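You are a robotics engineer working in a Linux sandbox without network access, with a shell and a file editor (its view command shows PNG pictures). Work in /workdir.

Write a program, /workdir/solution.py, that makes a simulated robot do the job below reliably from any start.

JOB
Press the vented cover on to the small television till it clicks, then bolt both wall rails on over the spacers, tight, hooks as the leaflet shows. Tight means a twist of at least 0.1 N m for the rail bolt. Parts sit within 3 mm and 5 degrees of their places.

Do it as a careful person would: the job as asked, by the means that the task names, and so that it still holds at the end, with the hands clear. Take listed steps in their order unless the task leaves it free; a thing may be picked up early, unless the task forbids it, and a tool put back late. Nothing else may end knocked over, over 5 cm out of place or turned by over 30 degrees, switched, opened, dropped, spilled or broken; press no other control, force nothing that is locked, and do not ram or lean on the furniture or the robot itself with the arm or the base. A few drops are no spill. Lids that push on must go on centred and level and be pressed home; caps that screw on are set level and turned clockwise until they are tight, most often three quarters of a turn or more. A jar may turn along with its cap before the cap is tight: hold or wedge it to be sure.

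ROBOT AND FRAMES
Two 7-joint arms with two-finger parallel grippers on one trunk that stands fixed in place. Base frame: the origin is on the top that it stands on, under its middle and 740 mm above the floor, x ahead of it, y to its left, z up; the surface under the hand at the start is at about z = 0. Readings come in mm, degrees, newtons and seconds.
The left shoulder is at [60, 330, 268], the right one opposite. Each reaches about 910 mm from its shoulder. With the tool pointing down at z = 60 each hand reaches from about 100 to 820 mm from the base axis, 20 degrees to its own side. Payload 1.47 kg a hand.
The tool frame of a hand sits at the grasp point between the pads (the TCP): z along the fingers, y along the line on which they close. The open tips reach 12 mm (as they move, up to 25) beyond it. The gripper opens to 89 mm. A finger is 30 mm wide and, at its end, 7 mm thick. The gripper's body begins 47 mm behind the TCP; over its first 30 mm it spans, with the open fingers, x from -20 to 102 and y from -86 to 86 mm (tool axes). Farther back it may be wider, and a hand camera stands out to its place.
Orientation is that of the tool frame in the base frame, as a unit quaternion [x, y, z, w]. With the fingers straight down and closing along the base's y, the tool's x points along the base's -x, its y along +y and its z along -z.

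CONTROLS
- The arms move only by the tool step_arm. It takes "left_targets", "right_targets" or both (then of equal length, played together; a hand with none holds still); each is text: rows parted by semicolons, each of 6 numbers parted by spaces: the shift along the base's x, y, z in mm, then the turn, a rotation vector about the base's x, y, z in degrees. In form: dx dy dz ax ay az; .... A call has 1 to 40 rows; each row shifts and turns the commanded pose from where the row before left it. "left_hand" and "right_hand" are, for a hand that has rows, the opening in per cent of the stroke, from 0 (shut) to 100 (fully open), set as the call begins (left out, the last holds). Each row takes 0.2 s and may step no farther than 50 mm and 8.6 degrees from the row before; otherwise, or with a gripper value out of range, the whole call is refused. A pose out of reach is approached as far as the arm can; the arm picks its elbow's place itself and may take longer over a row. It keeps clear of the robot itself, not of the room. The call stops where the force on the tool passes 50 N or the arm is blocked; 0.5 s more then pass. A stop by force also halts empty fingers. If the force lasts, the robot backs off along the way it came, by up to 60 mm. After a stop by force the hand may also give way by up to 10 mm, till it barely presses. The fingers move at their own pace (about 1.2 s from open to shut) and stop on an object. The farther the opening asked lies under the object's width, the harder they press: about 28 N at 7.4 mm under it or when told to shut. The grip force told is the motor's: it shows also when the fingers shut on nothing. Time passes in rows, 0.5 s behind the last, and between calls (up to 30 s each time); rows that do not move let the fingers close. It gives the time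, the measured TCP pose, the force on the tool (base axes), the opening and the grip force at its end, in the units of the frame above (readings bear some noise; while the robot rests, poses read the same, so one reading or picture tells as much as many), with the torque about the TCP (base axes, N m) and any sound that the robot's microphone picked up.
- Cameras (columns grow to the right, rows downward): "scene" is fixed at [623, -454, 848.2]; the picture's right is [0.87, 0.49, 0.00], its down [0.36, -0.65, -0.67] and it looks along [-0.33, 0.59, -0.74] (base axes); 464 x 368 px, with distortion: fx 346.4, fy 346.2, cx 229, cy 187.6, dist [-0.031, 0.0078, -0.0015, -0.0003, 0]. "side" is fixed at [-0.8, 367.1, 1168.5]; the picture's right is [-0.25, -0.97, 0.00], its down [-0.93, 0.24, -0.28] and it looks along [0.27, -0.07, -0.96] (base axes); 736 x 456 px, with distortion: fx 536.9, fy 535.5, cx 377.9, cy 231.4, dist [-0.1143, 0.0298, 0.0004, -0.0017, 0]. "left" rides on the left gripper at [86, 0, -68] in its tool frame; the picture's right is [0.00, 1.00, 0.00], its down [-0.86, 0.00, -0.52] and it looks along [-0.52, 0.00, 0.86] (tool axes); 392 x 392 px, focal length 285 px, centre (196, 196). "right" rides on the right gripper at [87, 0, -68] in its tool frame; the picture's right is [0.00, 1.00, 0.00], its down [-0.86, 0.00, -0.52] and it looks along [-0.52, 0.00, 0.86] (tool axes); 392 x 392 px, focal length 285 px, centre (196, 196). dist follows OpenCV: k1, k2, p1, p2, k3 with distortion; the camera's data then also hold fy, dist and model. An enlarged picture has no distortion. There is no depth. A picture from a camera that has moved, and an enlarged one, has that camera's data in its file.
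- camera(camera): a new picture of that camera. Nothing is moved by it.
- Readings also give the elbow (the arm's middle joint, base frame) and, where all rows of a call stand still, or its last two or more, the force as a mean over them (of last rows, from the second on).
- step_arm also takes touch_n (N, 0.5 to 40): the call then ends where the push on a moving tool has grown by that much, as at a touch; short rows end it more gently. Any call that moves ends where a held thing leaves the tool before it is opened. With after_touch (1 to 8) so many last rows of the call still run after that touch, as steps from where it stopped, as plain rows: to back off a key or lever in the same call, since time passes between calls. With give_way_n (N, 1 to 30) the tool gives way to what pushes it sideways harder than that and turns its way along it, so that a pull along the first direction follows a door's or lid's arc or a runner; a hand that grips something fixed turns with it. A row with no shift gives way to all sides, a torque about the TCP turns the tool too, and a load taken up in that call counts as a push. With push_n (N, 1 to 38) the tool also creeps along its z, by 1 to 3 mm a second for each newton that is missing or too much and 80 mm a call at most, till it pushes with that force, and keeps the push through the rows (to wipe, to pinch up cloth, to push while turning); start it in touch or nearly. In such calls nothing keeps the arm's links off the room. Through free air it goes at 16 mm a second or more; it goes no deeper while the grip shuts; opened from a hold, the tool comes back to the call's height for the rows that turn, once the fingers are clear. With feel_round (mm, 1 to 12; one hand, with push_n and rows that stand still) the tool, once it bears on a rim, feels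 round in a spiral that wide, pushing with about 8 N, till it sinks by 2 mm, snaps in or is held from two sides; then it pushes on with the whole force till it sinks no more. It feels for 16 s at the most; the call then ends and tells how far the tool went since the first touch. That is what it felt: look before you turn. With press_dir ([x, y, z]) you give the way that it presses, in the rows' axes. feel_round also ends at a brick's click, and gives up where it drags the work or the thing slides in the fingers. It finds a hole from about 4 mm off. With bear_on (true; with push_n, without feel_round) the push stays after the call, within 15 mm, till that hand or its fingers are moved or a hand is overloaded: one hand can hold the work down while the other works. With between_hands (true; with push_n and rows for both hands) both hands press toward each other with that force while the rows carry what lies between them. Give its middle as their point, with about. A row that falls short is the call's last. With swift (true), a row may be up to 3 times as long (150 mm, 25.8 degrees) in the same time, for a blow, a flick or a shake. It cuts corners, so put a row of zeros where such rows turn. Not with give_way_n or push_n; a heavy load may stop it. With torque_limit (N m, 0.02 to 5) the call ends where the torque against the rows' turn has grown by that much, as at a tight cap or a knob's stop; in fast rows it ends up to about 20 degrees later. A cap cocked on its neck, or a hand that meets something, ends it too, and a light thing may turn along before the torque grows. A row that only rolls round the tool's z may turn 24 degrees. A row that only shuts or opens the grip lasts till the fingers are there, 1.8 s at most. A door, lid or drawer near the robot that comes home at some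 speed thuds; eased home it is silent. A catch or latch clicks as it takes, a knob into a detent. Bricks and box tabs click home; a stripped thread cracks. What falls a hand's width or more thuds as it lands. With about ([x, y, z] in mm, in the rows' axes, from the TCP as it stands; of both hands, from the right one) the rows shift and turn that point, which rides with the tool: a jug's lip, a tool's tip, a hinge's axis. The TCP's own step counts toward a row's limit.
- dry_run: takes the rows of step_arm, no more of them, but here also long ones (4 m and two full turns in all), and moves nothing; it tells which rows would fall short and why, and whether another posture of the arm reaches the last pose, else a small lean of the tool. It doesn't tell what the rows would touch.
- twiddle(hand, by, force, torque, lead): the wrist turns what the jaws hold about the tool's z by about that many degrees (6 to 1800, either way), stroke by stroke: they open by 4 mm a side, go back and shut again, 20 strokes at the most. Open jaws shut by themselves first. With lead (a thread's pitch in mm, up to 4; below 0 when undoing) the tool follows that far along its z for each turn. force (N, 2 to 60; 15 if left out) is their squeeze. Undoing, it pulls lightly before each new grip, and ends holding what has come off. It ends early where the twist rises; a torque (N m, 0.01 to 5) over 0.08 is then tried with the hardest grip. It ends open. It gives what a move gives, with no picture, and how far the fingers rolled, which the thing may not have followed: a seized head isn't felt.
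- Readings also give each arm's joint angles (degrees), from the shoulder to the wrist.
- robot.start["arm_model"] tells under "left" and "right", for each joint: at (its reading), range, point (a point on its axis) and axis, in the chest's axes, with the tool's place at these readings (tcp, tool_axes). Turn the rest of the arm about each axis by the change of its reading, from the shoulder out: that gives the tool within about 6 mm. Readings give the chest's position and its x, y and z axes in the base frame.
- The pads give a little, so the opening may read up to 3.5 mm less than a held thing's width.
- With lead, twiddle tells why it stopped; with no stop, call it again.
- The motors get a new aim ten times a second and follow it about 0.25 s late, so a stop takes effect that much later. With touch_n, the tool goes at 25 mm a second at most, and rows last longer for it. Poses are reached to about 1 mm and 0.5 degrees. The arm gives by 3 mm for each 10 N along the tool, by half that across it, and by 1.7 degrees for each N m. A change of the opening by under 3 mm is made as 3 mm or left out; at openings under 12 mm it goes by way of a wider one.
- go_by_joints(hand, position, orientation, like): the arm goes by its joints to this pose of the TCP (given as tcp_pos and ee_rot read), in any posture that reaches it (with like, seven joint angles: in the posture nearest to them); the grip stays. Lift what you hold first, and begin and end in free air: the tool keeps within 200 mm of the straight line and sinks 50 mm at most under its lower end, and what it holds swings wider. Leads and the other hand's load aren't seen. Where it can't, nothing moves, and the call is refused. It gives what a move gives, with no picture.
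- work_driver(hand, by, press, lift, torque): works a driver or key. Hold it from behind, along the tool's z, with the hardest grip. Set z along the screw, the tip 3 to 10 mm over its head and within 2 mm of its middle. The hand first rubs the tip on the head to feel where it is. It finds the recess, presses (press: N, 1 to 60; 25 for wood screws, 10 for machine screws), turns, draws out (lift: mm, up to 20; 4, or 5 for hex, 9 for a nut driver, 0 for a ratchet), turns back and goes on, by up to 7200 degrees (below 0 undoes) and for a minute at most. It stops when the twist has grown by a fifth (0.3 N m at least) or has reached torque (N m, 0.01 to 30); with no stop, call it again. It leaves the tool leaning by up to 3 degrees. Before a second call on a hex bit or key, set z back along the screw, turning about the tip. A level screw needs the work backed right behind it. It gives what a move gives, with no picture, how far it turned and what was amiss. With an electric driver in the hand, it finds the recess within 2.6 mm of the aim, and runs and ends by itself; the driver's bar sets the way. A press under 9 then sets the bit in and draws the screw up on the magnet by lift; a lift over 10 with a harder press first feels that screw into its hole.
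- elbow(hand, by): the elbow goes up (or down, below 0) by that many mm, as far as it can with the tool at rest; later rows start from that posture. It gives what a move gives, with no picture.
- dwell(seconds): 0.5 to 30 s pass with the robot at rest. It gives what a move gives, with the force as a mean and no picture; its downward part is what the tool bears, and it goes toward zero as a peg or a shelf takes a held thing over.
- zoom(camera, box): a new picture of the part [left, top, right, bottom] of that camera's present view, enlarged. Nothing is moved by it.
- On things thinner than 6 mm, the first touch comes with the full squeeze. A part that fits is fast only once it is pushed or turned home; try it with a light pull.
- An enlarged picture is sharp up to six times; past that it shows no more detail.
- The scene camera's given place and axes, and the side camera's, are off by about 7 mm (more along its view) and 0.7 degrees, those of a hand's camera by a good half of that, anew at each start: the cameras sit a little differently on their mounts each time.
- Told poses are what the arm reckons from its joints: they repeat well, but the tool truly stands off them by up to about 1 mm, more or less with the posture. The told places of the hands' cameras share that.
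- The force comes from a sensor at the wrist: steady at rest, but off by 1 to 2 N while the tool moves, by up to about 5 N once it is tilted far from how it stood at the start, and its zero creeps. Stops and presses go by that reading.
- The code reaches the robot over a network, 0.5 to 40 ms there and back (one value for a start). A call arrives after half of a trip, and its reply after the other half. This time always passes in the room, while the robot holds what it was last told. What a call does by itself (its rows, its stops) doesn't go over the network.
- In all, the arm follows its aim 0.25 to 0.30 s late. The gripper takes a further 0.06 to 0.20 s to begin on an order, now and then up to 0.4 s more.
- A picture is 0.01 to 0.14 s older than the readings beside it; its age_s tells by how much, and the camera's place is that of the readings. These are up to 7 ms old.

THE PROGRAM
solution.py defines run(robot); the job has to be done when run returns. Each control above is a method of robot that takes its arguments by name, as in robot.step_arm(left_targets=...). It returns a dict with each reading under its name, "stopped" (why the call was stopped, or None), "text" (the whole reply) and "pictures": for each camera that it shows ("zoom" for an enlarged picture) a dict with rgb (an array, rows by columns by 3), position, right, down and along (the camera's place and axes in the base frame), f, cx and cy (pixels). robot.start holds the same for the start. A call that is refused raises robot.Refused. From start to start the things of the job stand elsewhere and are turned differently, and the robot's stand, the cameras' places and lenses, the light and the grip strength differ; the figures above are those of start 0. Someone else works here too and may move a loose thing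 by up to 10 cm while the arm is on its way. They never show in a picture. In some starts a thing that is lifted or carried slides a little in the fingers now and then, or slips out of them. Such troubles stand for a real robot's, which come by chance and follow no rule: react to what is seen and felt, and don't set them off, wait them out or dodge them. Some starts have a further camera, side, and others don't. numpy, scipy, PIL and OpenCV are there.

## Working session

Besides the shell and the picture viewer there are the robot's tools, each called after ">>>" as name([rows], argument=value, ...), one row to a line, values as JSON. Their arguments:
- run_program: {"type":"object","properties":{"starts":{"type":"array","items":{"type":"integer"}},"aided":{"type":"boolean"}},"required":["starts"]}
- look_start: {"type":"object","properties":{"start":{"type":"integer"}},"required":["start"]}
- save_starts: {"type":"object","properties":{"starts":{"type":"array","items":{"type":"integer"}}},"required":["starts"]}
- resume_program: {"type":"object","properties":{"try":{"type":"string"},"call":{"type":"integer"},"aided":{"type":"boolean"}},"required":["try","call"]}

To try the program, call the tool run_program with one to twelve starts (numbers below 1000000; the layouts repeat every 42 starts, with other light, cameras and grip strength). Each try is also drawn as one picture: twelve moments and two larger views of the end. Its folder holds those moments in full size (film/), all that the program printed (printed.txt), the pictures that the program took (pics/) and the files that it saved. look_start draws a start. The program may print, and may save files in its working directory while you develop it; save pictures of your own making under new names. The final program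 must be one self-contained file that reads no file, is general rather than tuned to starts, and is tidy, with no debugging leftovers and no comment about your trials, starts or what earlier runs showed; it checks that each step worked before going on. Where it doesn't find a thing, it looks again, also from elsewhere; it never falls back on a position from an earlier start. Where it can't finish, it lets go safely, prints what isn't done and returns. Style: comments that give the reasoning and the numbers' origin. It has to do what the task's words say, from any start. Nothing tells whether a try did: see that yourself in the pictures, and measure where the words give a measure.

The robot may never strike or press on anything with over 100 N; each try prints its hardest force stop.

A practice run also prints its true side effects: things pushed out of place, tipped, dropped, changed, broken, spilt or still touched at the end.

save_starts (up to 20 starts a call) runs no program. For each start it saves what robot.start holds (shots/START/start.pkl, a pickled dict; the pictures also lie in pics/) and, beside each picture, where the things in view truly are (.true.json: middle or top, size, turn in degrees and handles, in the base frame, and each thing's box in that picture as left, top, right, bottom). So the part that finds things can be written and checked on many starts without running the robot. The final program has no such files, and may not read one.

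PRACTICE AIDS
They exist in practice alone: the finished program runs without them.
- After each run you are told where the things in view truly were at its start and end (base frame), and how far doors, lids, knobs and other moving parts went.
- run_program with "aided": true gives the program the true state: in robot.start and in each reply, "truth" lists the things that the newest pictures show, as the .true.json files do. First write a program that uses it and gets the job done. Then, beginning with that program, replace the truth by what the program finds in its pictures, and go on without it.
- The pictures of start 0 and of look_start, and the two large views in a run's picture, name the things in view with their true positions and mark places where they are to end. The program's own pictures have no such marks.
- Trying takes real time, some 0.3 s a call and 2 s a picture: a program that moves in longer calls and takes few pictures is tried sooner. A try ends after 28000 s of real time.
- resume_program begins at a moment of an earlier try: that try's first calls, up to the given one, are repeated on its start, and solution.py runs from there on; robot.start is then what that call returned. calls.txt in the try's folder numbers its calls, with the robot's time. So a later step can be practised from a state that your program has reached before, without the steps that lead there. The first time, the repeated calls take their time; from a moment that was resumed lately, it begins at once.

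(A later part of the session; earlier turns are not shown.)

```bash
cd /workdir && cat src/p0_head.py src/p1_geom.py src/dev.py
```

```text
"""Fit the vented cover, four spacers, two wall rails and four bolts to a small television.

The order is the leaflet's: cover (pressed till it snaps), spacers, rails with their hooks toward
the top of the set, bolts, and last the electric driver, which then goes back into its block.

All is found with the two hand cameras, which are first calibrated on the television's four brass
bosses. Each part is measured before it is gripped, again in the fingers, and again where it ends.

Units are mm, degrees and newtons. Sizes of parts and furniture were measured in camera pictures;
those of the hand and its limits come from the robot's description.
"""
from contextlib import suppress
from dataclasses import dataclass, field, replace
from itertools import product

import cv2
import numpy as np
from scipy import ndimage
from scipy.optimize import least_squares
from scipy.sparse.csgraph import dijkstra
from scipy.spatial.transform import Rotation


class Trouble(Exception):
    """A step did not work; the caller may try it another way."""


class Shifted(Trouble):
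    """The set is not where it was measured."""


class Missing(Trouble):
    """A part has been looked for everywhere in vain."""


# ------------------------------------------------------------------------------------ geometry

UP = np.array([0.0, 0.0, 1.0])


def norm(v):
    return np.linalg.norm(v, axis=-1)


def wrap(degrees, period=360.0):
    return (degrees + period / 2) % period - period / 2


def bearing(v):
    return np.degrees(np.arctan2(v[..., 1], v[..., 0]))


def spin(axis, degrees):
    """Rotation matrices about a unit axis, one for each angle."""
    k = np.cross(np.eye(3), axis)
    a = np.radians(np.asarray(degrees, float))[..., None, None]
    return np.eye(3) + np.sin(a) * k + (1 - np.cos(a)) * (k @ k)


def down(yaw, pitch=0.0):
    """Tool axes with the fingers down and the camera looking toward `yaw`.

    The fingers always close level. A positive pitch raises the camera over them.
    """
    return spin(UP, yaw) @ spin([0, 1, 0], pitch) @ np.diag([-1.0, 1.0, -1.0])


def grid(*axes):
    """All combinations of the given values, one column for each axis."""
    return [a.ravel() for a in np.meshgrid(*axes, indexing="ij")]


@dataclass
class Pose:
    p: np.ndarray
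    R: np.ndarray = field(default_factory=lambda: np.eye(3))

    def __post_init__(self):
        self.p = np.array(self.p, float)

    def __call__(self, points):
        return np.asarray(points, float) @ self.R.T + self.p

    def __mul__(self, other):
        return Pose(self(other.p), self.R @ other.R)

    def inverse(self):
        return Pose(-self.p @ self.R, self.R.T)

    def shifted(self, by):
        return Pose(self.p + by, self.R)

    @property
    def yaw(self):
        return float(bearing(self.R[:, 0]))

    @property
    def tilt(self):
        return float(np.degrees(np.arccos(np.clip(self.R[2, 2], -1, 1))))


def nudge(v):
    """A pose from a shift and a rotation vector in degrees."""
    return Pose(v[:3], Rotation.from_rotvec(np.transpose(v[3:6]), degrees=True).as_matrix())


def level(x, y, z=0.0, yaw=0.0):
    return Pose([x, y, z], spin(UP, yaw))


def match(points, places):
    """The level pose that takes points as near as can be to their places."""
    a, b = points @ [1, 1j, 0], places @ [1, 1j, 0]
    turn = np.angle(np.vdot(a - a.mean(), b - b.mean()))
    shift = b.mean() - a.mean() * np.exp(1j * turn)
    return level(shift.real, shift.imag, 0, np.degrees(turn))


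def turn_between(start, end):
    """The rotation vector, in degrees, that takes one set of axes to another."""
    return Rotation.from_matrix(end @ start.T).as_rotvec(degrees=True)


# ---------------------------------------------------------------------------- arm and hand model

STROKE = 88.8
SHUT = 0.5              # an opening under this has nothing in it
CAMERA_PLACE = np.array([86.7, 0.0, -68.2])
CAMERA_AXES = np.array([[0, 1, 0], [-0.856, 0, -0.517], [-0.517, 0, 0.856]]).T
WRIST_REACH = 645.0     # shoulder to wrist is 649 with the elbow straight, where control is poor
JOINT_MARGIN = 4.0


def finger_reach(opening):
    """How far the tips stand beyond the TCP: 12 open, 25 shut, as they swing on 55 mm links."""
    return np.sqrt(55.0**2 - (35.5 - (STROKE - opening) / 2) ** 2) - 30.0


def hand_balls(opening):
    """The hand as balls (x, y, z, radius) in the tool frame; the first 32 are the fingers."""
    tip, half = finger_reach(opening), opening / 2
    balls = [(x, s * (half + 3.5), tip - back, 3.5)
             for s in (-1, 1) for back in (3.5, 10) for x in np.linspace(-11.5, 11.5, 5)]
    balls += [(x, s * (half + 7.5), tip - back, 7)
              for s in (-1, 1) for back in (18, 30) for x in (-8.5, 0, 8.5)]
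    for s in (-1, 1):
        balls += [(0, s * (half + 10), tip - 48, 16), (0, s * (half + 22), -48, 20),
                  (0, s * 18, -85, 40), (0, s * 18, -120, 40)]
    balls += [(-25, 0, -105, 28), (*CAMERA_PLACE, 24), (58, 0, -100, 20),
              (0, 0, -170, 50), (0, 0, -215, 55)]
    return np.array(balls)


class Chain:
    """Kinematics of one arm, for many postures at once."""

    def __init__(self, start, side):
        model = start["arm_model"][side]
        chest = Pose(start["chest position"], np.array(start["chest axes"]).T)
        self.zero = np.array(model["at"])
        self.low, self.high = np.array(model["range"]).T
        self.low[1] = -75.0     # leaning back farther folds the hand on to the shoulder
        self.points = chest(model["point"])
        self.axes = np.array(model["axis"]) @ chest.R.T
        self.axes /= norm(self.axes)[:, None]
        self.tool = chest * Pose(model["tcp"], np.array(model["tool_axes"]).T)
        self.shoulder = self.points[1]

    def forward(self, q):
        """Tool places and axes, and each joint's point and axis."""
        q = np.atleast_2d(q)
        R, t = np.tile(np.eye(3), (len(q), 1, 1)), np.zeros((len(q), 3))
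        points, axes = [], []
        for i in range(7):
            points.append(R @ self.points[i] + t)
            axes.append(R @ self.axes[i])
            R = R @ spin(self.axes[i], q[:, i] - self.zero[i])
            t = points[i] - R @ self.points[i]
        return R @ self.tool.p + t, R @ self.tool.R, np.stack(points, 1), np.stack(axes, 1)

    def pose(self, q):
        p, R, _, _ = self.forward(q)
        return Pose(p[0], R[0])

    def solve(self, p, R, q, rounds=25):
        """Damped least squares from q, the way the arm's own controller moves; (q, reached)."""
        q = np.array(np.atleast_2d(q))
        low, high = self.low + JOINT_MARGIN, self.high - JOINT_MARGIN
        free = np.ones_like(q)
        for _ in range(rounds):
            tcp, axes, points, joints = self.forward(q)
            # 200 mm for a radian weighs a turn like the shift that it gives the wrist.
            miss = np.c_[p - tcp, 100 * np.cross(axes, R, axis=-2).sum(-1)]
            if norm(miss).max() < 0.05:
                break
            J = np.concatenate([np.cross(joints, tcp[:, None] - points), 200 * joints], -1)
            push = np.linalg.solve((J * free[..., None]).mT @ J + 60 * np.eye(6), miss[..., None])
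            wish = np.degrees(J @ push)[..., 0]
            step = wish * free
            q = np.clip(q + step * (20 / np.maximum(20, abs(step).max(1)))[:, None], low, high)
            free = np.where((q <= low) & (wish < 0) | (q >= high) & (wish > 0), 0.0, 1.0)
        facing = (axes * R).sum((-1, -2)) > 2.9
        return q, (norm(miss) < 0.5) & facing & (norm(points[:, 4] - self.shoulder) < WRIST_REACH)

    def postures(self, p, R, swivel=0.0):
        """Solve from a plain elbow-up posture that faces each target, the elbow swung aside."""
        q = np.tile([0.0, -10.0, swivel, 120.0, 0.0, 70.0, 0.0], (len(p), 1))
        wrist = p - 150 * R[..., 2]
        ahead = self.forward(q[0])[0][0] - self.shoulder
        q[:, 0] = wrap(bearing(wrist - self.shoulder) - bearing(ahead)) * self.axes[0, 2]
        _, axes, _, joints = self.forward(q)
        roll = np.arctan2((np.cross(axes[..., 1], R[..., 1]) * joints[:, 6]).sum(-1),
                          (axes[..., 1] * R[..., 1]).sum(-1))
        q[:, 6] = np.degrees(roll)
        return self.solve(p, R, q)

    def strain(self, q):
        """A cost that grows near the joints' ends, with a twisted arm and at full stretch."""
        room = np.minimum(q - self.low, self.high - q)
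        stretch = norm(self.forward(q)[2][:, 4] - self.shoulder)
        return ((np.maximum(0, 18 - room) ** 2).sum(-1) / 100 + abs(q[:, [2, 4]]).sum(-1) / 80
                + np.maximum(0, stretch - WRIST_REACH + 30) / 15)

    def balls(self, q, hand):
        """Centres and radii of the balls that stand for the hand and, last six, the links."""
        tcp, axes, points, _ = self.forward(q)
        shoulder, elbow, wrist = points[:, 1], points[:, 3], points[:, 4]
        links = [(2 * shoulder + elbow) / 3, (shoulder + 2 * elbow) / 3, elbow,
                 (2 * elbow + wrist) / 3, (elbow + 2 * wrist) / 3, wrist]
        centres = np.concatenate([hand[:, :3] @ axes.mT + tcp[:, None], np.stack(links, 1)], 1)
        return centres, np.r_[hand[:, 3], 80, 80, 115, 75, 70, 90]


def prism(centre, yaw, half_x, half_y, top, rounding=0.0):
    """An obstacle that stands on the table: a box, or with `rounding` a cylinder."""
    return [centre[0], centre[1], yaw, half_x, half_y, rounding, top]


def prism_gaps(points, prisms):
    """The distance from each point to the nearest prism, negative inside."""
    x, y, yaw, half_x, half_y, rounding, top = np.array(prisms, np.float32).T
    px, py, pz = np.moveaxis(points.astype(np.float32), -1, 0)[..., None]
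    c, s = np.cos(np.radians(yaw)), np.sin(np.radians(yaw))
    u = abs((px - x) * c + (py - y) * s) - half_x
    v = abs((py - y) * c - (px - x) * s) - half_y
    aside = np.hypot(np.maximum(u, 0), np.maximum(v, 0)) + np.minimum(np.maximum(u, v), 0) - rounding
    above = pz - top
    outside = np.hypot(np.maximum(aside, 0), np.maximum(above, 0))
    return (outside + np.minimum(np.maximum(aside, above), 0)).min(-1)


def ball_gaps(points, balls):
    return (norm(points[..., None, :] - balls[:, :3]) - balls[:, 3]).min(-1)




# ===== development only: record every call for offline replay
import pickle, time, traceback
class Rec:
    def __init__(s, robot):
        s._r = robot; s.start = robot.start; s.Refused = robot.Refused; s.log = []
    def __getattr__(s, name):
        def call(**kw):
            try:
                r = getattr(s._r, name)(**kw)
            except s._r.Refused as e:
                s.log.append((name, kw, str(e))); raise
            keep = dict(r); keep['pictures'] = {k: dict(p, rgb=cv2.imencode('.png', p['rgb'])[1]) for k, p in r.get('pictures', {}).items()}
            s.log.append((name, kw, keep))
            return r
        return call
_run = run
def run(robot):
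    global REC
    REC = rec = Rec(robot); t0 = time.process_time()
    try:
        _run(rec)
    except Exception:
        print(traceback.format_exc()[-1500:])
    finally:
        pickle.dump((robot.start, rec.log), open('rec.pkl', 'wb'))
        print('calls', len(rec.log), 'cpu', round(time.process_time() - t0))
LOG = []
def note(*a):
    if 'REC' not in globals(): return LOG.append(a)
    open('notes.txt', 'a').write(' '.join(str(x) for x in (len(REC.log), *a)).replace('\n', ' ') + '\n')
    if str(a[0]).startswith('TROUBLE'): print(len(REC.log), *a)
NAMES = {'spacer': 'rail spacer', 'bolt': 'rail bolt', 'rail': 'short wall rail', 'cover': 'vented cover', 'driver': 'electric cross screwdriver'}
def peek(arm):
    """aided runs only: log the true pose of the held thing against the believed one"""
    if 'truth' not in REC.start: return
    if arm is None or arm.held is None:
        T = REC._r.camera(camera='scene')['truth']; T = T['things'] if isinstance(T, dict) else T
        note('truth', [(t['name'][-8:], t['centre'], t.get('yaw'), t.get('tilt')) for t in T]); return
    T = REC._r.camera(camera=arm.side)['truth']; T = T['things'] if isinstance(T, dict) else T
    k = arm.held.kind; pose = arm.pose * arm.grip
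    mid = pose([0, 0, {'spacer': 7, 'bolt': 13, 'rail': 13, 'cover': 19.5, 'driver': 153}[k]])
    c = [t for t in T if t['name'] == NAMES[k]]
    if not c: note('peek', k, 'unseen'); return
    t = min(c, key=lambda t: norm(t['centre'] - mid))
    note('peek', k, 'off(tool)', ((t['centre'] - mid) @ arm.pose.R).round(1), 'tilt', t.get('tilt'), round(pose.tilt, 1), 'yaw', round(wrap(t['yaw'] - pose.yaw, 90)) if k in ('rail', 'cover', 'driver') else '')
```

```bash
cd /workdir && cat src/p2_arm.py
```

```text
# ----------------------------------------------------------------------------------- the things

# Each kind as solids (x, y, half length, half width, rounding, bottom, top) in its own frame, whose
# origin is the middle of its underside. x runs from the cover's label to its vents, along a rail
# to its hook and along the blocks. The driver's origin is its tip.
SHAPES = {
    "cover": [(0, 0, 80, 85, 0, 0, 23), (5, 0, 35, 18, 0, 23, 39)],
    "spacer": [(0, 0, 0, 0, 8, 0, 14)],
    "rail": [(0, 0, 100, 16.9, 0, 0, 2), (0, -16, 99.9, 1, 0, 0.1, 12), (0, 16, 99.9, 1, 0, 0.1, 12),
             (90, 0, 10, 15, 0, 24, 26), (99, 0, 0.9, 14.9, 0, 1, 25)],
    "bolt": [(0, 0, 0, 0, 3, 0, 22), (0, 0, 0, 0, 5.5, 22, 26)],
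    "driver": [(0, 0, 21, 21, 0, 90, 220), (0, 0, 8, 34, 0, 95, 110), (0, 0, 0, 0, 4, 0, 90)],
    "tool block": [(0, 0, 53, 35, 0, 0, 70)],
    "bolt block": [(0, 0, 68, 16, 0, 0, 18)],
}
BOSS_TOP = 55.0
BOSSES = np.array([[-50, -50, 0], [50, -50, 0], [-50, 50, 0], [50, 50, 0]], float)
DRIVER_TOP = 226.0      # as it stands in its block, its tip 6 mm over the bench
TRANSIT_GAP = 20.0
STILL = np.zeros(6)


@dataclass(eq=False)
class Thing:
    kind: str
    pose: Pose
    shape: list = None
    fitted: bool = False
    certain: bool = False                           # told by a close-up, which outranks wide views
    on_set: bool = False                            # fallen on to the set or its mat
    votes: int = 0                                  # signs seen that a rail's hook is at this end

    def __post_init__(self):
        self.shape = self.shape or SHAPES[self.kind]

    @property
    def small(self):
        return self.kind in ("spacer", "bolt")

    @property
    def toppled(self):
        return self.pose.tilt > 45

    def solids(self, count=24):
        """The corners of each of its convex solids, in its own frame."""
        a = (np.arange(count) + 0.5) * 2 * np.pi / count
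        round_ = np.c_[np.cos(a), np.sin(a)]
        return [np.unique([(*p, z) for p in np.sign(round_) * (length, width) + rounding * round_ + (x, y)
                           for z in (bottom, top)], axis=0)
                for x, y, length, width, rounding, bottom, top in self.shape]

    def points(self):
        """Its corners and the points half way between them, close enough to test for a collision."""
        return np.concatenate([np.unique((s[:, None] + s).reshape(-1, 3) / 2, axis=0) for s in self.solids(4)])

    def middle(self):
        return self.pose([0, 0, max(solid[-1] for solid in self.shape) / 2])

    def prisms(self):
        if self.pose.tilt > 5:
            corners = self.pose(np.concatenate(self.solids()))
            return [prism(self.middle(), 0, 0, 0, corners[:, 2].max(), norm((corners - self.middle())[:, :2]).max())]
        return [prism(self.pose([x, y, 0]), self.pose.yaw, length, width, self.pose.p[2] + top, rounding)
                for x, y, length, width, rounding, _, top in self.shape]


class Room:
    """What the arms have to keep clear of."""

    def __init__(self):
        self.tv = None      # on the table under the middle of the bosses, x toward the set's top
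        self.things = []
        self.surveyed = False
        # The mast between the arms leans back from a clamp at the origin and carries a camera.
        self.mast = np.array([(-0.25 * (z - 120), 0, z, 25) for z in range(120, 760, 40)]
                             + [(-150, 0, 800, 110)])

    def furniture(self):
        prisms = [prism((0, 0), 0, 0, 0, 50, 57), prism((0, 0), 0, 0, 0, 130, 40)]     # the clamp
        if self.tv is None:     # the driver or the leaflet could be anywhere ahead
            return prisms + [prism((600, 0), 0, 200, 900, 270)]
        # (x, y, half depth, half width, top) from the set: its mat, its rim, back and bay, the
        # leaflet leaning back in four steps, the wall behind the bench and the shelf to its left.
        boxes = [(10, 0, 150, 240, 7), (7, 0, 136, 217, 22), (9, 0, 120, 202, 34), (0, 0, 84, 88, BOSS_TOP)]
        boxes += [(210 + 48 * i, 0, 26, 215, 67 * (i + 1)) for i in range(4)]
        boxes += [(500, 0, 100, 2000, 2000), (-400, 940, 410, 250, 2000)]
        return prisms + [prism(self.tv([x, y, 0]), self.tv.yaw, a, b, top) for x, y, a, b, top in boxes]

    def on_bench(self, points, margin=0.0):
        """Which of these points are over the bench top, which is 1210 mm wide, the set midway."""
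        x, y, _ = np.moveaxis(self.tv.inverse()(points), -1, 0)
        return (abs(y) < 605 - margin) & (x < 360 - margin) & (points[..., 0] > -40 + margin)

    def prisms(self, ignore=()):
        prisms = self.furniture() + [p for t in self.things if t not in ignore for p in t.prisms()]
        if self.tv and not self.surveyed:   # the driver could stand anywhere beside the set
            prisms += [prism(self.tv([200, side * 450, 0]), self.tv.yaw, 160, 180, 230) for side in (-1, 1)]
        return prisms


# ------------------------------------------------------------------------------------- the arms

class Link:
    """Passes calls to the robot and keeps its newest readings."""

    def __init__(self, robot):
        self.robot = robot
        self.readings = dict(robot.start)

    def __call__(self, control, **arguments):
        try:
            reply = getattr(self.robot, control)(**arguments)
        except self.robot.Refused as refusal:
            raise Trouble(f"{control} was refused: {refusal}") from refusal
        self.readings.update(reply)
        return reply


class Arm:
    def __init__(self, link, side, room):
        self.link, self.side, self.room = link, side, room
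        self.chain = Chain(link.robot.start, side)
        self.base = self.chain.shoulder * [1, 1, 0]
        self.other = None
        self.aim = self.pose            # the commanded pose, from which rows count
        self.camera_error = np.zeros(6)
        self.held = None                # the thing in the fingers
        self.grip = None                # and its pose in the tool frame
        self.width = None               # the opening with which it was taken
        self.home = None                # and where it was taken from
        self.parked = False

    def read(self, name):
        return np.array(self.link.readings[f"{self.side}_{name}"], float)

    @property
    def pose(self):
        return Pose(self.read("tcp_pos"), Rotation.from_quat(self.read("ee_rot")).as_matrix())

    @property
    def q(self):
        return self.read("joint angles")

    @property
    def opening(self):
        return float(self.read("opening"))

    @property
    def load(self):
        """Where the held thing is."""
        return self.pose * self.grip

    # Clearance and routes

    def column(self):
        return [prism(self.base, 0, 0, 0, 14, 64), prism(self.base, 0, 0, 0, 230, 47)]

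    def body(self):
        """The whole arm as balls, where it is now."""
        centres, radii = self.chain.balls(self.q, hand_balls(self.opening)[32:])
        return np.c_[centres[0], radii + 25]

    def gaps(self, q, opening=None, ignore=(), snug=False, with_other=True):
        """For each posture the least gap between arm, hand or load and anything else.

        With `snug` the hand is at work: its load may touch, and the fingers' gaps count sixfold.
        """
        hand = hand_balls(self.opening if opening is None else opening)
        if self.held and not snug:
            corners = self.grip(self.held.points())
            hand = np.r_[hand, np.c_[corners, np.zeros(len(corners))]]
        centres, radii = self.chain.balls(q, hand)
        prisms = self.room.prisms([self.held, *ignore]) + self.other.column()
        gap = prism_gaps(centres, prisms)
        # The robot refuses ways that come near the other shoulder and the arm folded over it.
        far = np.r_[self.room.mast, [(*(self.other.chain.shoulder + z * UP), 170) for z in (0, 120, 240)]]
        far = np.r_[far, self.other.body()] if with_other else far
        gap[:, 32:] = np.minimum(gap[:, 32:], ball_gaps(centres[:, 32:], far))
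        gap[:, 32:] = np.minimum(gap[:, 32:], centres[:, 32:, 2])
        own = np.minimum(prism_gaps(centres[:, :-6], self.column()),
                         norm(centres[:, :-6] - self.chain.shoulder) - 85)
        own[:, 32:] -= 14       # the robot keeps its camera some 20 mm off its own body
        # Its fingers it keeps 78 mm off the column's axis, which begins 55 mm over the bench.
        axis = self.base + np.clip(centres[:, :32, 2:], 55, 268) * UP
        own[:, :32] = np.minimum(own[:, :32], norm(centres[:, :32] - axis) - 78)
        gap[:, :-6] = np.minimum(gap[:, :-6], own)
        gap -= radii
        gap[:, :32] *= 6 if snug else 1
        return gap.min(1)

    def postures(self, p, R, swivels=(0, -50, 50), least_gap=6.0, **clearance):
        """The best posture for each pose and its cost, which is infinite where there is none."""
        best, costs = np.zeros((len(p), 7)), np.full(len(p), np.inf)
        for swivel in swivels:
            todo = np.flatnonzero(costs > 1.0)
            if not len(todo):
                break
            q, reached = self.chain.postures(p[todo], R[todo], swivel)
            todo, q = todo[reached], q[reached]
            if len(todo):
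                gap = self.gaps(q, with_other=False, **clearance)
                cost = np.where(gap > least_gap, self.chain.strain(q) + np.maximum(0, 30 - gap) / 10, np.inf)
                better = cost < costs[todo]
                best[todo[better]], costs[todo[better]] = q[better], cost[better]
        return best, costs

    def is_free(self, start, end, need):
        steps = int(abs(end - start).max() / 2.5) + 2
        return self.gaps(np.linspace(start, end, steps)).min() >= need

    def route(self, goal):
        """Postures that lead to `goal`, by way of raised ones where the straight way is not free."""
        ends = np.array([self.q, goal])
        needs = np.minimum(TRANSIT_GAP, self.gaps(ends) - 2)
        if self.is_free(*ends, needs.min()):
            return [goal]
        tcp, axes, _, _ = self.chain.forward(ends)
        end, rise, pull = grid([0, 1], [50, 120, 220], [0, 0.3, -0.4])
        raised = tcp[end] + rise[:, None] * UP + pull[:, None] * (self.base - tcp[end]) * [1, 1, 0]
        near, near_ok = self.chain.solve(raised, axes[end], ends[end])
        share, j2, j4 = grid(np.linspace(0, 1, 4), [-45, -20, 5], [100, 125, 145])
        between = ends[0] + share[:, None] * (ends[1] - ends[0])
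        between[:, 1:6] = np.c_[j2, 0 * j2, j4, 0 * j2, 180 - j4 - j2]   # fingers down
        nodes = np.r_[near[near_ok], between]
        nodes = np.r_[ends, nodes[self.gaps(nodes) > TRANSIT_GAP]]
        needs = np.r_[needs, np.full(len(nodes) - 2, TRANSIT_GAP)]
        lengths = norm((nodes[:, None] - nodes) * [1, 1.5, 1, 1, 0.6, 0.6, 0.2]) + 20
        lengths[0, 1] = lengths[1, 0] = np.inf
        free = set()
        for _ in range(300):
            distance, before = dijkstra(lengths, indices=1, return_predecessors=True)
            if np.isinf(distance[0]):
                break
            path = [0]
            while path[-1] != 1:
                path.append(before[path[-1]])
            for a, b in zip(path, path[1:]):
                if (a, b) not in free and not self.is_free(nodes[a], nodes[b], min(needs[[a, b]])):
                    lengths[a, b] = lengths[b, a] = np.inf
                    break
                free.add((a, b))
            else:
                return list(nodes[path[1:]])
        raise Trouble(f"the {self.side} arm has no free way")

    # Moves

    def travel(self, goal):
        """Go to a posture through free air, in pieces short enough to stay on the checked line."""
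        self.parked = False
        for waypoint in self.route(goal):
            pieces = int(abs(waypoint - self.q)[:6].max() / 60) + 1
            for q in np.linspace(self.q, waypoint, pieces + 1)[1:]:
                pose = self.chain.pose(q)
                reply = self.link("go_by_joints", hand=self.side, position=pose.p.tolist(), like=q.tolist(),
                                  orientation=Rotation.from_matrix(pose.R).as_quat().tolist())
                self.aim = self.pose if reply["stopped"] else pose
                if reply["stopped"]:
                    raise Trouble(f"the {self.side} arm was stopped: {reply['stopped']}")

    def targets(self, rows):
        return {f"{self.side}_targets": ";".join(" ".join(f"{v:.3f}" for v in row) for row in rows)}

    def step(self, rows, opening=None, **options):
        """Play rows of step_arm and keep track of the commanded pose."""
        self.parked = False
        if opening is not None:
            options[f"{self.side}_hand"] = float(np.clip(100 * opening / STROKE, 0, 100))
        reply = self.link("step_arm", **self.targets(rows), **options)
        total = np.sum(rows, 0)
        self.aim = Pose(self.aim.p + total[:3], nudge(total).R @ self.aim.R)
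        if reply["stopped"] or "push_n" in options or "out of reach" in reply["text"]:
            self.aim = self.pose
        return reply

    def rows_to(self, target, stride):
        whole = np.r_[target.p - self.aim.p, turn_between(self.aim.R, target.R)]
        count = int(min(38, max(norm(whole[:3]) / stride, norm(whole[3:]) / 8) + 1))
        return [whole / count] * count

    def can_move(self, target):
        return "would fall short" not in self.link("dry_run", **self.targets(self.rows_to(target, 15)))["text"]

    def move(self, target, stride=35.0, **options):
        """Go straight to a pose, by `stride` mm a row at most, and come to rest there."""
        return self.step(self.rows_to(target, stride) + [STILL], **options)

    def settle(self, target, within=0.4):
        """Go to a pose and trim what friction in the joints leaves, which is up to 0.7 mm."""
        self.move(target)
        for gain in (0.8, 0.6, 0.4, 0.4):
            miss = target.p - self.pose.p
            if norm(miss[:2]) < within and abs(miss[2]) < 1.5:
                return
            self.move(self.aim.shifted(gain * miss))
        if norm(target.p - self.pose.p) > 2:
            raise Trouble(f"the {self.side} hand does not get to its place")

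    def rise(self, height, **options):
        return self.move(self.aim.shifted(height * UP), **options)

    def press(self, force, **options):
        return self.step([STILL] * 4, push_n=force, press_dir=[0, 0, -1], **options)

    def set_opening(self, opening):
        return self.step([STILL], opening)

    def park(self):
        """Fold the arm up high, turned as far from the middle of the bench as the shelf allows."""
        if self.parked:
            return
        turns = np.array([75.0, 50, 25, 0]) * np.sign(self.base[1])
        if self.room.tv is None and self.side == "left":
            turns = turns[-1:]      # the shelf's place is not known yet
        q, costs = self.postures(self.base + spin(UP, turns) @ [250, 0, 450], down(turns + 180), [0])
        self.travel(q[np.argmin(costs - abs(turns) / 100)])
        self.parked = True

    # Pictures

    def camera(self, tool=None):
        """The camera's pose (x right, y down, z along its view) for a tool pose."""
        return (tool or self.pose) * Pose(CAMERA_PLACE, CAMERA_AXES) * nudge(self.camera_error)

    def picture(self, box):
        data = self.link("zoom", camera=self.side, box=[int(v) for v in box])["pictures"]["zoom"]
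        # The picture's axes are told to more digits than the tool's quaternion.
        u, _, vt = np.linalg.svd(np.array([data["right"], data["down"], data["along"]]).T @ CAMERA_AXES.T)
        tool = Pose(self.read("tcp_pos"), u @ vt)
        centre = np.array([data["cx"], data["cy"]]) - 0.5       # told for pixel corners
        return Shot(data["rgb"].astype(np.float32), data["f"], centre, tool, self.camera(tool), self.opening)

    def look(self, target, width):
        """An enlarged picture of about `width` mm round a point."""
        x, y, depth = self.camera().inverse()(target)
        half = int(np.clip(FOCAL * width / depth / 2, 33, PICTURE / 2))     # sharp up to six times
        corner = np.clip(np.round(FOCAL * np.array([x, y]) / depth + PICTURE / 2 - half), 0, PICTURE - 2 * half)
        return self.picture([*corner, *(corner + 2 * half)])

    def panorama(self):
        """The whole view at twice the resolution, put together from its quarters."""
        if not self.held and self.opening < 80:
            self.set_opening(STROKE)
        half = PICTURE // 2
        shots = [self.picture([x, y, x + half, y + half]) for y in (0, half) for x in (0, half)]
        # Each quarter has an exposure of its own, so match them along their seams.
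        a, b, c, d = (shot.rgb for shot in shots)
        upper = np.hstack([a, b * a[:, -2:].sum() / b[:, :2].sum()])
        lower = np.hstack([c, d * c[:, -2:].sum() / d[:, :2].sum()])
        return replace(shots[0], rgb=np.vstack([upper, lower * upper[-2:].sum() / lower[:2].sum()]))


def viewpoints(target, distance, yaw, pitch):
    """Tool places and axes from which the camera looks at a point."""
    R = down(yaw, pitch)
    return target - R @ CAMERA_PLACE - (R @ CAMERA_AXES[:, 2]) * np.asarray(distance)[..., None], R
```

```bash
cd /workdir && cat src/p6_handle.py
```

```text
# -------------------------------------------------------------------------------- taking things

# How far back along the fingers the hand first looks at a part, and where it measures it again.
HOVER = {"cover": 150.0, "spacer": 90.0, "rail": 140.0, "bolt": 80.0, "driver": 110.0}
NEAR = {"cover": 40.0, "spacer": 30.0, "rail": 40.0, "bolt": 30.0, "driver": 80.0}
# How far over its place a part arrives: clear of all that can be on the set by then.
OVER_SEAT = {"cover": 55.0, "spacer": 50.0, "rail": 60.0, "bolt": 55.0, "driver": 30.0}


@dataclass
class Grasp:
    arm: Arm
    thing: Thing
    tool: Pose          # in the thing's frame
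    width: float
    opening: float
    q: np.ndarray = None


def grips(thing):
    """The ways to take a thing: (tool pose in its frame, width held, opening, cost).

    The fingers close level, but may lean about that line where the hand has no room upright.
    """
    pitches = [0] if thing.kind == "driver" else [0, 10, -10, 20, -20, 30, -30, 40, -40]
    # Turns of the hand, places in x and in y, width, opening, the height of the fingers' lowest
    # corner (as low as lets them stay clear of the cover or the rail at the part's seat) and cost.
    ways = {
        "cover": [((0, 180), [0], [0], 36, 54, 25.0, 0), ((90, 270), [5], [0], 70, 84, 25.0, 1)],
        "spacer": [(range(0, 360, 15), [0], [0], 16, 28, 6.0, 0)],
        # A rail that lies right beside something can still be taken by its other wall.
        "rail": [((0, 180), [0, -25, 25, -50], [0], 34, 42, 2.0, 0), ((0, 180), [0], [-16, 16], 2, 16, 3.5, 5)],
        "bolt": [(range(0, 360, 15), [0], [0], 11, 24, 18.5, 0)],
        # The red end of the direction bar, at +y, would hide the bit from the camera.
        "driver": [((0, 90, 180), [0], [0], 42, 64, 157.0, 0)],
    }[thing.kind]
    for yaws, xs, ys, width, opening, low, cost in ways:
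        for yaw, x, y, pitch in product(yaws, xs, ys, pitches):
            R = down(yaw, pitch)
            # A leaning pad is a V that points down, so hold a small part close to its corner.
            inset = max(4, 15 - abs(pitch) / 2) if thing.small else 15
            on_pad = [-np.sign(pitch) * (15 - inset), 0, finger_reach(width)]
            height = low + inset * abs(np.sin(np.radians(pitch)))
            awkward = abs(x) / 25 + abs(pitch) / 8 + (pitch < 0) * abs(pitch) / 25
            yield Pose([x, y, height] - R @ on_pad, R), width, opening, cost + awkward


def edge_grips(thing):
    """The ways to take a spacer or bolt from right beside something, with the hand leaning away.

    The part is held near the pads' upper corner, so that little of them sticks out behind it.
    Their lower corner is then 1.5 mm over the bench at least, but too low for the part's seat.
    """
    width, height = {"spacer": (16, 11.5), "bolt": (11, 24.0)}[thing.kind]
    for yaw, pitch in product(range(0, 360, 15), [15, -15, 25, -25, 33, -33, 45]):
        lean = np.radians(abs(pitch))
        inset = min(25, (height - 1.5 - 3 * np.cos(lean)) / np.sin(lean))
        on_pad = [-np.sign(pitch) * (15 - inset), 0, finger_reach(width) - 3]
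        R = down(yaw, pitch)
        yield Pose(height * UP - R @ on_pad, R), width, width + 10, abs(pitch) / 25


def righting_grips(thing):
    """The ways to take a toppled spacer or bolt such that a quarter turn of the hand stands it up.

    The hand lies nearly flat either when it takes the part or when it sets it down. The places
    given for a corner of the pads keep them 1.3 mm over the bench both times.
    """
    width, ways = {"spacer": (16, [(180, 70, 15, (6.7, 0, 29.5)), (0, -20, -15, (6.7, 0, 11.6))]),
                   "bolt": (11, [(180, 60, 15, (4.8, 0, 27.5)), (0, -20, -15, (4.2, 0, 22.0))])}[thing.kind]
    for rank, (yaw, pitch, corner, place) in enumerate(ways):
        R = down(yaw, pitch)
        yield Pose(place - R @ [corner, 0, finger_reach(width)], R), width, width + 14, rank


def lying_grips(thing):
    """The ways to take a toppled spacer or bolt only to lay it where there is room to stand it up."""
    width, thickest = {"spacer": (16, 7), "bolt": (11, 24)}[thing.kind]
    for yaw, pitch in product([0, 180], [0, 15, -15, 30, -30, 45]):
        R = down(yaw, pitch)
        on_pad = [-np.sign(pitch) * 12, 0, finger_reach(width)]
        tool = Pose([thickest, 0, 1.3 + 3 * abs(R[2, 0])] - R @ on_pad, R)
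        yield lying(thing.kind, 0).inverse() * tool, width, width + 10, 10 + abs(pitch) / 8


def held_as(kind, grip):
    """A part's pose in the tool frame; a round part's x is turned into the fingers' middle plane."""
    if kind not in ("spacer", "bolt"):
        return grip
    return grip * level(0, 0, 0, bearing(grip.R[1, :2] @ [[0, -1], [1, 0]]))


def seat_options(kind, seat):
    """The poses that will do for a part. Fingers that hold a bolt have to lie along the rail."""
    turns = {"spacer": range(0, 360, 30), "bolt": (0, 180), "driver": range(0, 360, 30)}.get(kind, (0,))
    return [seat * level(0, 0, 0, yaw) for yaw in turns]


def stack(poses):
    return np.array([pose.p for pose in poses]), np.array([pose.R for pose in poses])


def held_outline(kind, eye):
    """The edges of a part between the fingers that show from `eye`, in the part's frame."""
    toward = bearing(eye)
    near, far = (toward - 60, toward + 60), (toward + 120, toward + 240)
    if kind == "spacer":
        return np.r_[circle(8, 14 * UP, 0, 14, near), circle(8, 14 * UP, 0, 18, far),
                     circle(3.2, 14 * UP, 0, 20), circle(8, 0, 0, 18, near)]
    if kind == "bolt":
        return np.r_[circle(5.5, 22 * UP, 0, 12, near), circle(4.4, 26 * UP, 0, 24),
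                     circle(2.95, 1.1 * UP, 0, 20, (toward - 80, toward + 80))]
    if kind == "cover":
        return np.r_[pierced(cover_holes(0), eye, 2), oblong(0, 80, 85, 23, 0, 5)]
    if kind == "rail":
        return np.r_[pierced(rail_slots(0, 2), eye, 2), oblong(90, 10, 15, 26, 1)]
    # The lower edge of the driver's blue body; the bit itself mirrors whatever is round it.
    return moved(line([21, -13, 114.5], [21, 13, 114.5], 1, 16), level(0, 0, 0, 90 * round(toward / 90)))


class Handler(Scout):
    """Takes parts from the bench, carries them and puts them down."""

    def plan_grasp(self, thing, options, seats=()):
        """The best of these ways to take a thing, by an arm that can also bring it to all `seats`."""
        p, R = stack([thing.pose * option[0] for option in options])
        openings = np.array([option[2] for option in options])
        best = (np.inf, None)
        for arm in self.arms:
            if norm(thing.pose.p - arm.base) > 850:
                continue
            costs = np.array([option[3] for option in options]) + 0.7 * arm.parked
            for tried, tool in self.failures(thing):
                # Shun the spot where the fingers were, and more so the same hand within 25 degrees.
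                alike = (norm(p - tool.p) < 20) & (abs(R[:, :, 1] @ tool.R[:, 1]) > 0.9)
                costs += alike * (1 + 2 * (tried is arm) * ((R * tool.R).sum((1, 2)) > 2.8))
            hovers = np.zeros((len(options), 7))
            for opening in np.unique(openings):
                some = openings == opening
                hovers[some], cost = self.plan_approach(arm, thing, p[some], R[some], opening)
                costs[some] += cost
            onward = {}
            for i in np.argsort(costs):
                if costs[i] >= best[0]:
                    break
                tool, width, opening, _ = options[i]
                grip = held_as(thing.kind, tool.inverse())
                key = tuple(np.r_[grip.p, grip.R[0]].round(1))
                if key not in onward:
                    onward[key] = max((self.plan_seat(arm, thing, grip, width, seat)[2] for seat in seats), default=0)
                if costs[i] + onward[key] < best[0]:
                    best = (costs[i] + onward[key], Grasp(arm, thing, tool, width, opening, hovers[i]))
        return best[1]

    def plan_approach(self, arm, thing, p, R, opening):
        """For each tool pose at a thing: the posture to start from, and the cost of the way in."""
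        around = dict(opening=opening, ignore=[thing], snug=True)
        q, costs = arm.postures(p, R, **around)
        for back in np.array([0.3, 0.6, 1.0]) * HOVER[thing.kind]:
            live = np.flatnonzero(np.isfinite(costs))
            if len(live):
                q[live], reached = arm.chain.solve(p[live] - back * R[live, :, 2], R[live], q[live])
                costs[live[~reached | (arm.gaps(q[live], with_other=False, **around) < 6)]] = np.inf
        return q, costs + arm.chain.strain(q) / 2

    def plan_seat(self, arm, thing, grip, width, seat):
        """The best of a part's allowed poses in a seat: (that pose, the posture over it, cost)."""
        options = seat_options(thing.kind, seat)
        extra = np.zeros(len(options))
        if thing.kind == "driver":      # at full stretch the bit may lean a little toward the arm
            axis = np.cross(UP, arm.base - seat.p * [1, 1, 0])
            leans = [0, 1.5, 3]
            extra = np.repeat(leans, len(options))
            options = [Pose(o.p, spin(axis / norm(axis), lean) @ o.R) for lean in leans for o in options]
        p, R = stack([option * grip.inverse() for option in options])
        # A grasp is chosen to leave room at the seat, but once made is not given up for a millimetre.
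        clearance, least_gap = (4, 0) if arm.held else (0, 6)
        q, costs = arm.postures(p + clearance * UP, R, least_gap=least_gap, opening=width, ignore=[thing], snug=True)
        q, reached = arm.chain.solve(p + OVER_SEAT[thing.kind] * UP, R, q)
        costs = np.where(reached, costs + extra + arm.chain.strain(q) / 2 + abs(q - arm.q)[:, 6] / 400, np.inf)
        return options[costs.argmin()], q[costs.argmin()], costs.min()

    def measure(self, arm, thing):
        """Measure a thing on the bench from close by; False if it is not where it was."""
        if thing.kind == "driver":
            found = BenchView(arm.look(thing.pose([0, 0, 220]), 90), self.room).drivers()
            pose, agreement = (found[0].pose, 1) if found else (None, 0)
        elif thing.on_set:
            shot = arm.look(thing.middle(), 60 if thing.small else 260)
            found, agreement = refine_on_set([shot], thing, [3, 3, 0, 0, 0, 2], 0.8 if thing.small else 1.5)
            pose = found.pose
        else:
            view = BenchView(arm.look(thing.middle(), 60 if thing.small else 260), self.room)
            pose, agreement = view.refine(thing, 4 if thing.small else 6)
            if thing.kind == "cover":       # from close by its ends may be out of view, but not its holes
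                pose, _ = fit(view.shot, cover_holes(-1), pose, [6, 6, 0, 0, 0, 0], 1.3)
            note("bore", round(view.bore(replace(thing, pose=pose)), 2), round(agreement, 2))
            if view.bore(replace(thing, pose=pose)) < -0.5:      # it does not stand or lie as it seemed to
                agreement = 0
        note("measure", thing.kind, round(agreement, 2), None if pose is None else (pose.p - thing.pose.p).round(1))
        if agreement < 0.5 or norm(pose.p - thing.pose.p) > 6:
            return False
        thing.pose = pose
        return True

    def take(self, grasp):
        """Go to a thing, make sure of its place on the way down, grip it and lift it."""
        arm, thing, planned = grasp.arm, grasp.thing, grasp.thing.pose
        self.failed.append((thing.middle(), arm, planned * grasp.tool))
        self.go(arm, grasp.q)
        hover, self.lost_at = arm.aim, planned.p
        if thing.kind != "driver":
            self.scan(arm.picture([0, 0, PICTURE, PICTURE]))
        moved_by = norm(thing.pose(25 * np.eye(3)) - planned(25 * np.eye(3))).max()
        if thing not in self.room.things or moved_by > 8 or not self.measure(arm, thing):
            seen = thing.pose
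            if thing.small:
                self.scan(arm.look(thing.middle(), 80), close_up=True)
            if thing in self.room.things and thing.pose is seen is planned:
                self.room.things.remove(thing)
            raise Trouble(f"the {thing.kind} is not where it was")
        tool, near = thing.pose * grasp.tool, level(0, 0, -NEAR[thing.kind])
        if np.isinf(self.plan_approach(arm, thing, *stack([tool]), grasp.opening)[1][0]) or not arm.can_move(tool):
            raise Trouble(f"the hand has no room at the {thing.kind}")
        try:
            arm.move(tool * near, opening=grasp.opening)
            if not self.measure(arm, thing):
                raise Trouble(f"the {thing.kind} has been moved")
            tool = thing.pose * grasp.tool
            arm.settle(tool * near)
            self.close_on(arm, thing, Pose(tool.p + arm.aim.p - (tool * near).p, tool.R), grasp.width, grasp.opening)
        except Trouble:
            arm.move(arm.aim * level(0, 0, -NEAR[thing.kind]))
            arm.move(hover)
            if thing.kind != "driver":
                self.scan(arm.picture([0, 0, PICTURE, PICTURE]))
            raise
        self.failed.pop()
        arm.home, self.lost_at = thing.pose, None
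        note("grip", thing.kind, arm.side, arm.opening, (tool.p - arm.pose.p).round(1), round(180 - tool.tilt))
        arm.grip = held_as(thing.kind, Pose(arm.pose.p, tool.R).inverse() * thing.pose)
        arm.grip.p[1] = grasp.tool.inverse().p[1]       # the fingers have centred it
        if thing.kind not in ("cover", "rail") and not thing.toppled:
            self.measure_grip(arm, lifted=False)
        arm.move(arm.aim * level(0, 0, -HOVER[thing.kind]))
        self.measure_grip(arm)

    def close_on(self, arm, thing, tool, width, opening):
        """Feel the way to a tool pose and grip the thing that should be there."""
        if arm.move(tool, touch_n=7)["stopped"] and norm(arm.pose.p - tool.p) > 3:
            raise Trouble(f"the fingers met something on the way to the {thing.kind}")
        arm.set_opening(0)
        if not max(width - 4, SHUT) < arm.opening < width + 2:      # the pads give by up to 3.5 mm
            arm.set_opening(opening)
            raise Trouble(f"the {thing.kind} is not between the fingers")
        arm.held, arm.width, thing.fitted = thing, arm.opening, False

    def fetch(self, kind, seats):
        """Have a part of this kind in a hand that can bring it to all `seats`; gives that arm."""
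        for arm in self.arms:
            if arm.held:
                return arm
        if not self.loose(kind) or self.lost_at is not None and not self.has_all(kind):
            self.find_lost(kind)
        if not self.loose(kind):
            raise Missing(f"no {kind} is to be found")
        small = kind in ("spacer", "bolt")
        for second_look in (False, True):
            for thing in self.loose(kind) if second_look else ():
                with suppress(Trouble):     # from afar a part may seem toppled or hemmed in when it is not
                    arm = self.view(self.arms, thing.middle(), 260, pitches=(10, 25, -8, -20))
                    self.scan(arm.panorama())
                    if small:
                        self.scan(arm.look(thing.middle(), 80), close_up=True)
            for thing in self.loose(kind):
                if not (thing.toppled or small and len(self.failures(thing)) > 1):
                    if grasp := self.plan_grasp(thing, list(grips(thing)), seats):
                        self.take(grasp)
                        return grasp.arm
        for thing in self.loose(kind) if small else ():
            ways = (righting_grips, lying_grips) if thing.toppled else (edge_grips, grips)
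            if grasp := self.plan_grasp(thing, [option for way in ways for option in way(thing)]):
                self.take(grasp)
                self.set_down(grasp.arm)
                raise Trouble(f"a {kind} had first to be moved to a free spot")
        raise Trouble(f"no hand can take a {kind}")

    def check_hold(self, arm):
        """Notice a part that has left the fingers: they have then shut."""
        if arm.held and arm.opening < max(arm.width - 3, SHUT):
            thing, arm.held, self.lost_at = arm.held, None, arm.pose.p
            self.room.things.remove(thing)
            raise Trouble(f"the {thing.kind} slipped out of the fingers")

    def measure_grip(self, arm, lifted=True):
        """Look how a part sits in the fingers.

        Till it is lifted its height is known, and the picture tells how far along the pads it is.
        From then on it can slide down and tip. One picture cannot tell that from a slide along the
        pads, which its weight does not cause.
        """
        self.check_hold(arm)
        kind, load = arm.held.kind, arm.load
        height, width, grain = {"spacer": (5, 44, 0.5), "bolt": (11, 50, 0.5), "driver": (100, 60, 0.7)}.get(kind, (15, 400, 1.3))
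        shot = arm.look(load(height * UP), width)
        if kind == "driver":
            shot = shot.showing(150 + 80 * np.log((shot.rgb[..., 2] + 8) / (shot.rgb[..., 0] + 8)).clip(0, 1))
        # A frame in the middle of the pads with the part's z and the line on which they close.
        across, upward = np.array([0.0, 1, 0]), arm.grip.R[:, 2]
        pad = Pose([0, 0, 18], np.c_[np.cross(across, upward), across, upward])
        outline = moved(held_outline(kind, load.inverse()(shot.camera.p)), pad.inverse() * arm.grip)
        spans = [0, 0.5, 10, 0, 8, 0] if lifted else [2.5, 0.5, 0, 0, 0, 0]
        if kind == "driver":            # one edge tells one thing
            spans = [0, 0, 14, 0, 0, 0] if lifted else [3, 0, 0, 0, 0, 0]
        pose, agreement = fit(shot, outline, shot.tool * pad, spans, grain)
        if lifted:      # a glint can pass for an edge: a far-off fit has to be clearly the better one
            close_by = fit(shot, outline, shot.tool * pad, np.minimum(spans, grain), grain)
            pose, agreement = close_by if close_by[1] > agreement - 0.1 else (pose, agreement)
        change = (shot.tool * pad).inverse() * pose
        note("in hand", kind, int(lifted), change.p.round(1), round(turn_between(np.eye(3), change.R)[1], 1), round(agreement, 2))
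        # Less than three grains is no slide, but the error of this measurement.
        slid = norm(change(outline[:, :3]) - outline[:, :3]).mean() > 3 * grain
        if agreement > 0.5 and (slid or not lifted):
            arm.grip = pad * change * pad.inverse() * arm.grip
        peek(arm)

    def bring(self, arm, seat):
        """Carry what an arm holds to over its seat; gives the pose that it is to have there."""
        seat, q, cost = self.plan_seat(arm, arm.held, arm.grip, arm.width, seat)
        if np.isinf(cost):
            self.set_down(arm)
            raise Trouble("the part sat in the fingers so that it could not be brought to its place")
        self.go(arm, q)
        self.measure_grip(arm)
        return seat

    def hold_at(self, arm, seat, height, within=0.4):
        arm.settle((seat * arm.grip.inverse()).shifted(height * UP), within)
        self.check_hold(arm)

    def lower(self, arm, seat, stride, force):
        """Lower the held part till it touches; gives how far over its seat it still is."""
        arm.rise(seat.p[2] - arm.load.p[2] - 1.5, stride=stride, touch_n=force)
        self.check_hold(arm)
        return arm.load.p[2] - seat.p[2]

    def let_go(self, arm, pose, opening, height):
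        """Leave the held thing at `pose` and draw the hand straight up; gives where the hand was."""
        tool = arm.pose
        arm.held.pose, arm.held = pose, None
        arm.set_opening(opening)
        arm.rise(height, stride=20)
        arm.aim = arm.pose
        return tool

    def resting_places(self, arm):
        """Poses in which the held thing could be left, the best first.

        That is where it was taken from, but for a small part a free spot: upright if the grip
        allows it, else lying such that it can then be stood up.
        """
        thing = arm.held
        if not thing.small:
            yield arm.home
            return
        spots = arm.home.p * [1, 1, 0] + np.column_stack(grid(*[range(-400, 401, 50)] * 2, [0]))
        room = np.minimum(prism_gaps(spots, self.room.prisms([thing])),
                          prism_gaps(spots, arm.column() + arm.other.column()) - 55)
        usable = self.room.on_bench(spots, 80) & (spots[:, 0] > 100) & (room > 45)
        spots = spots[usable][np.argsort((norm(spots - arm.home.p) - 2 * room.clip(0, 120))[usable])]
        yield from (level(*spot) for spot in spots[:16])
        for spot in spots[:6] if thing.toppled else ():
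            for yaw in range(0, 360, 45):
                place = level(*spot) * lying(thing.kind, yaw)
                if self.plan_grasp(replace(thing, pose=place), list(righting_grips(thing))):
                    yield place

    def set_down(self, arm):
        """Put the held thing on the bench, or the driver into its block."""
        thing, opening = arm.held, arm.width + 12
        spins = range(0, 360, 30) if thing.small else [0]
        for rest in self.resting_places(arm):
            places = [rest * level(0, 0, 0, yaw) for yaw in spins if rest.tilt < 20 or yaw % 180 == 0]
            q, costs = self.plan_approach(arm, thing, *stack([place * arm.grip.inverse() for place in places]), opening)
            if np.isfinite(costs.min()):
                break
        else:
            raise Trouble(f"the {thing.kind} cannot be set down")
        place = places[costs.argmin()]
        self.go(arm, q[costs.argmin()])
        self.measure_grip(arm)
        if thing.kind == "driver":
            rest = self.sheathe(arm, place)
        else:
            self.hold_at(arm, place, 15, within=2)
            self.lower(arm, place, 1, 2.5)
        thing.certain, thing.on_set = False, thing.on_set and not thing.small
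        self.let_go(arm, rest, opening, NEAR[thing.kind] + 20)

    def sheathe(self, arm, home):
        """Put the driver's bit into the hole in its block, which is 4.8 mm in radius and 64 deep."""
        mouth = home([0, 0, 64])
        for reach in (5, 50):
            hole = find_ring(arm.look(mouth, 30 + 2 * reach), mouth, 4.8, 0, reach)
            note("hole", None if hole is None else (hole - mouth).round(1))
            if hole is not None:
                break
        else:
            raise Trouble("the hole in the driver's block was not found")
        home = home.shifted(hole - mouth)
        self.hold_at(arm, home, 70, within=0.6)
        if self.lower(arm, home, 4, 5) > 6:     # the tip or the bit's shoulder is on the rim
            arm.press(5, feel_round=4)
            self.lower(arm, home, 4, 8)
        note("home", arm.load.p[2] - home.p[2])
        if arm.load.p[2] - home.p[2] > 6:
            raise Trouble("the driver does not go into its block")
        return home
```

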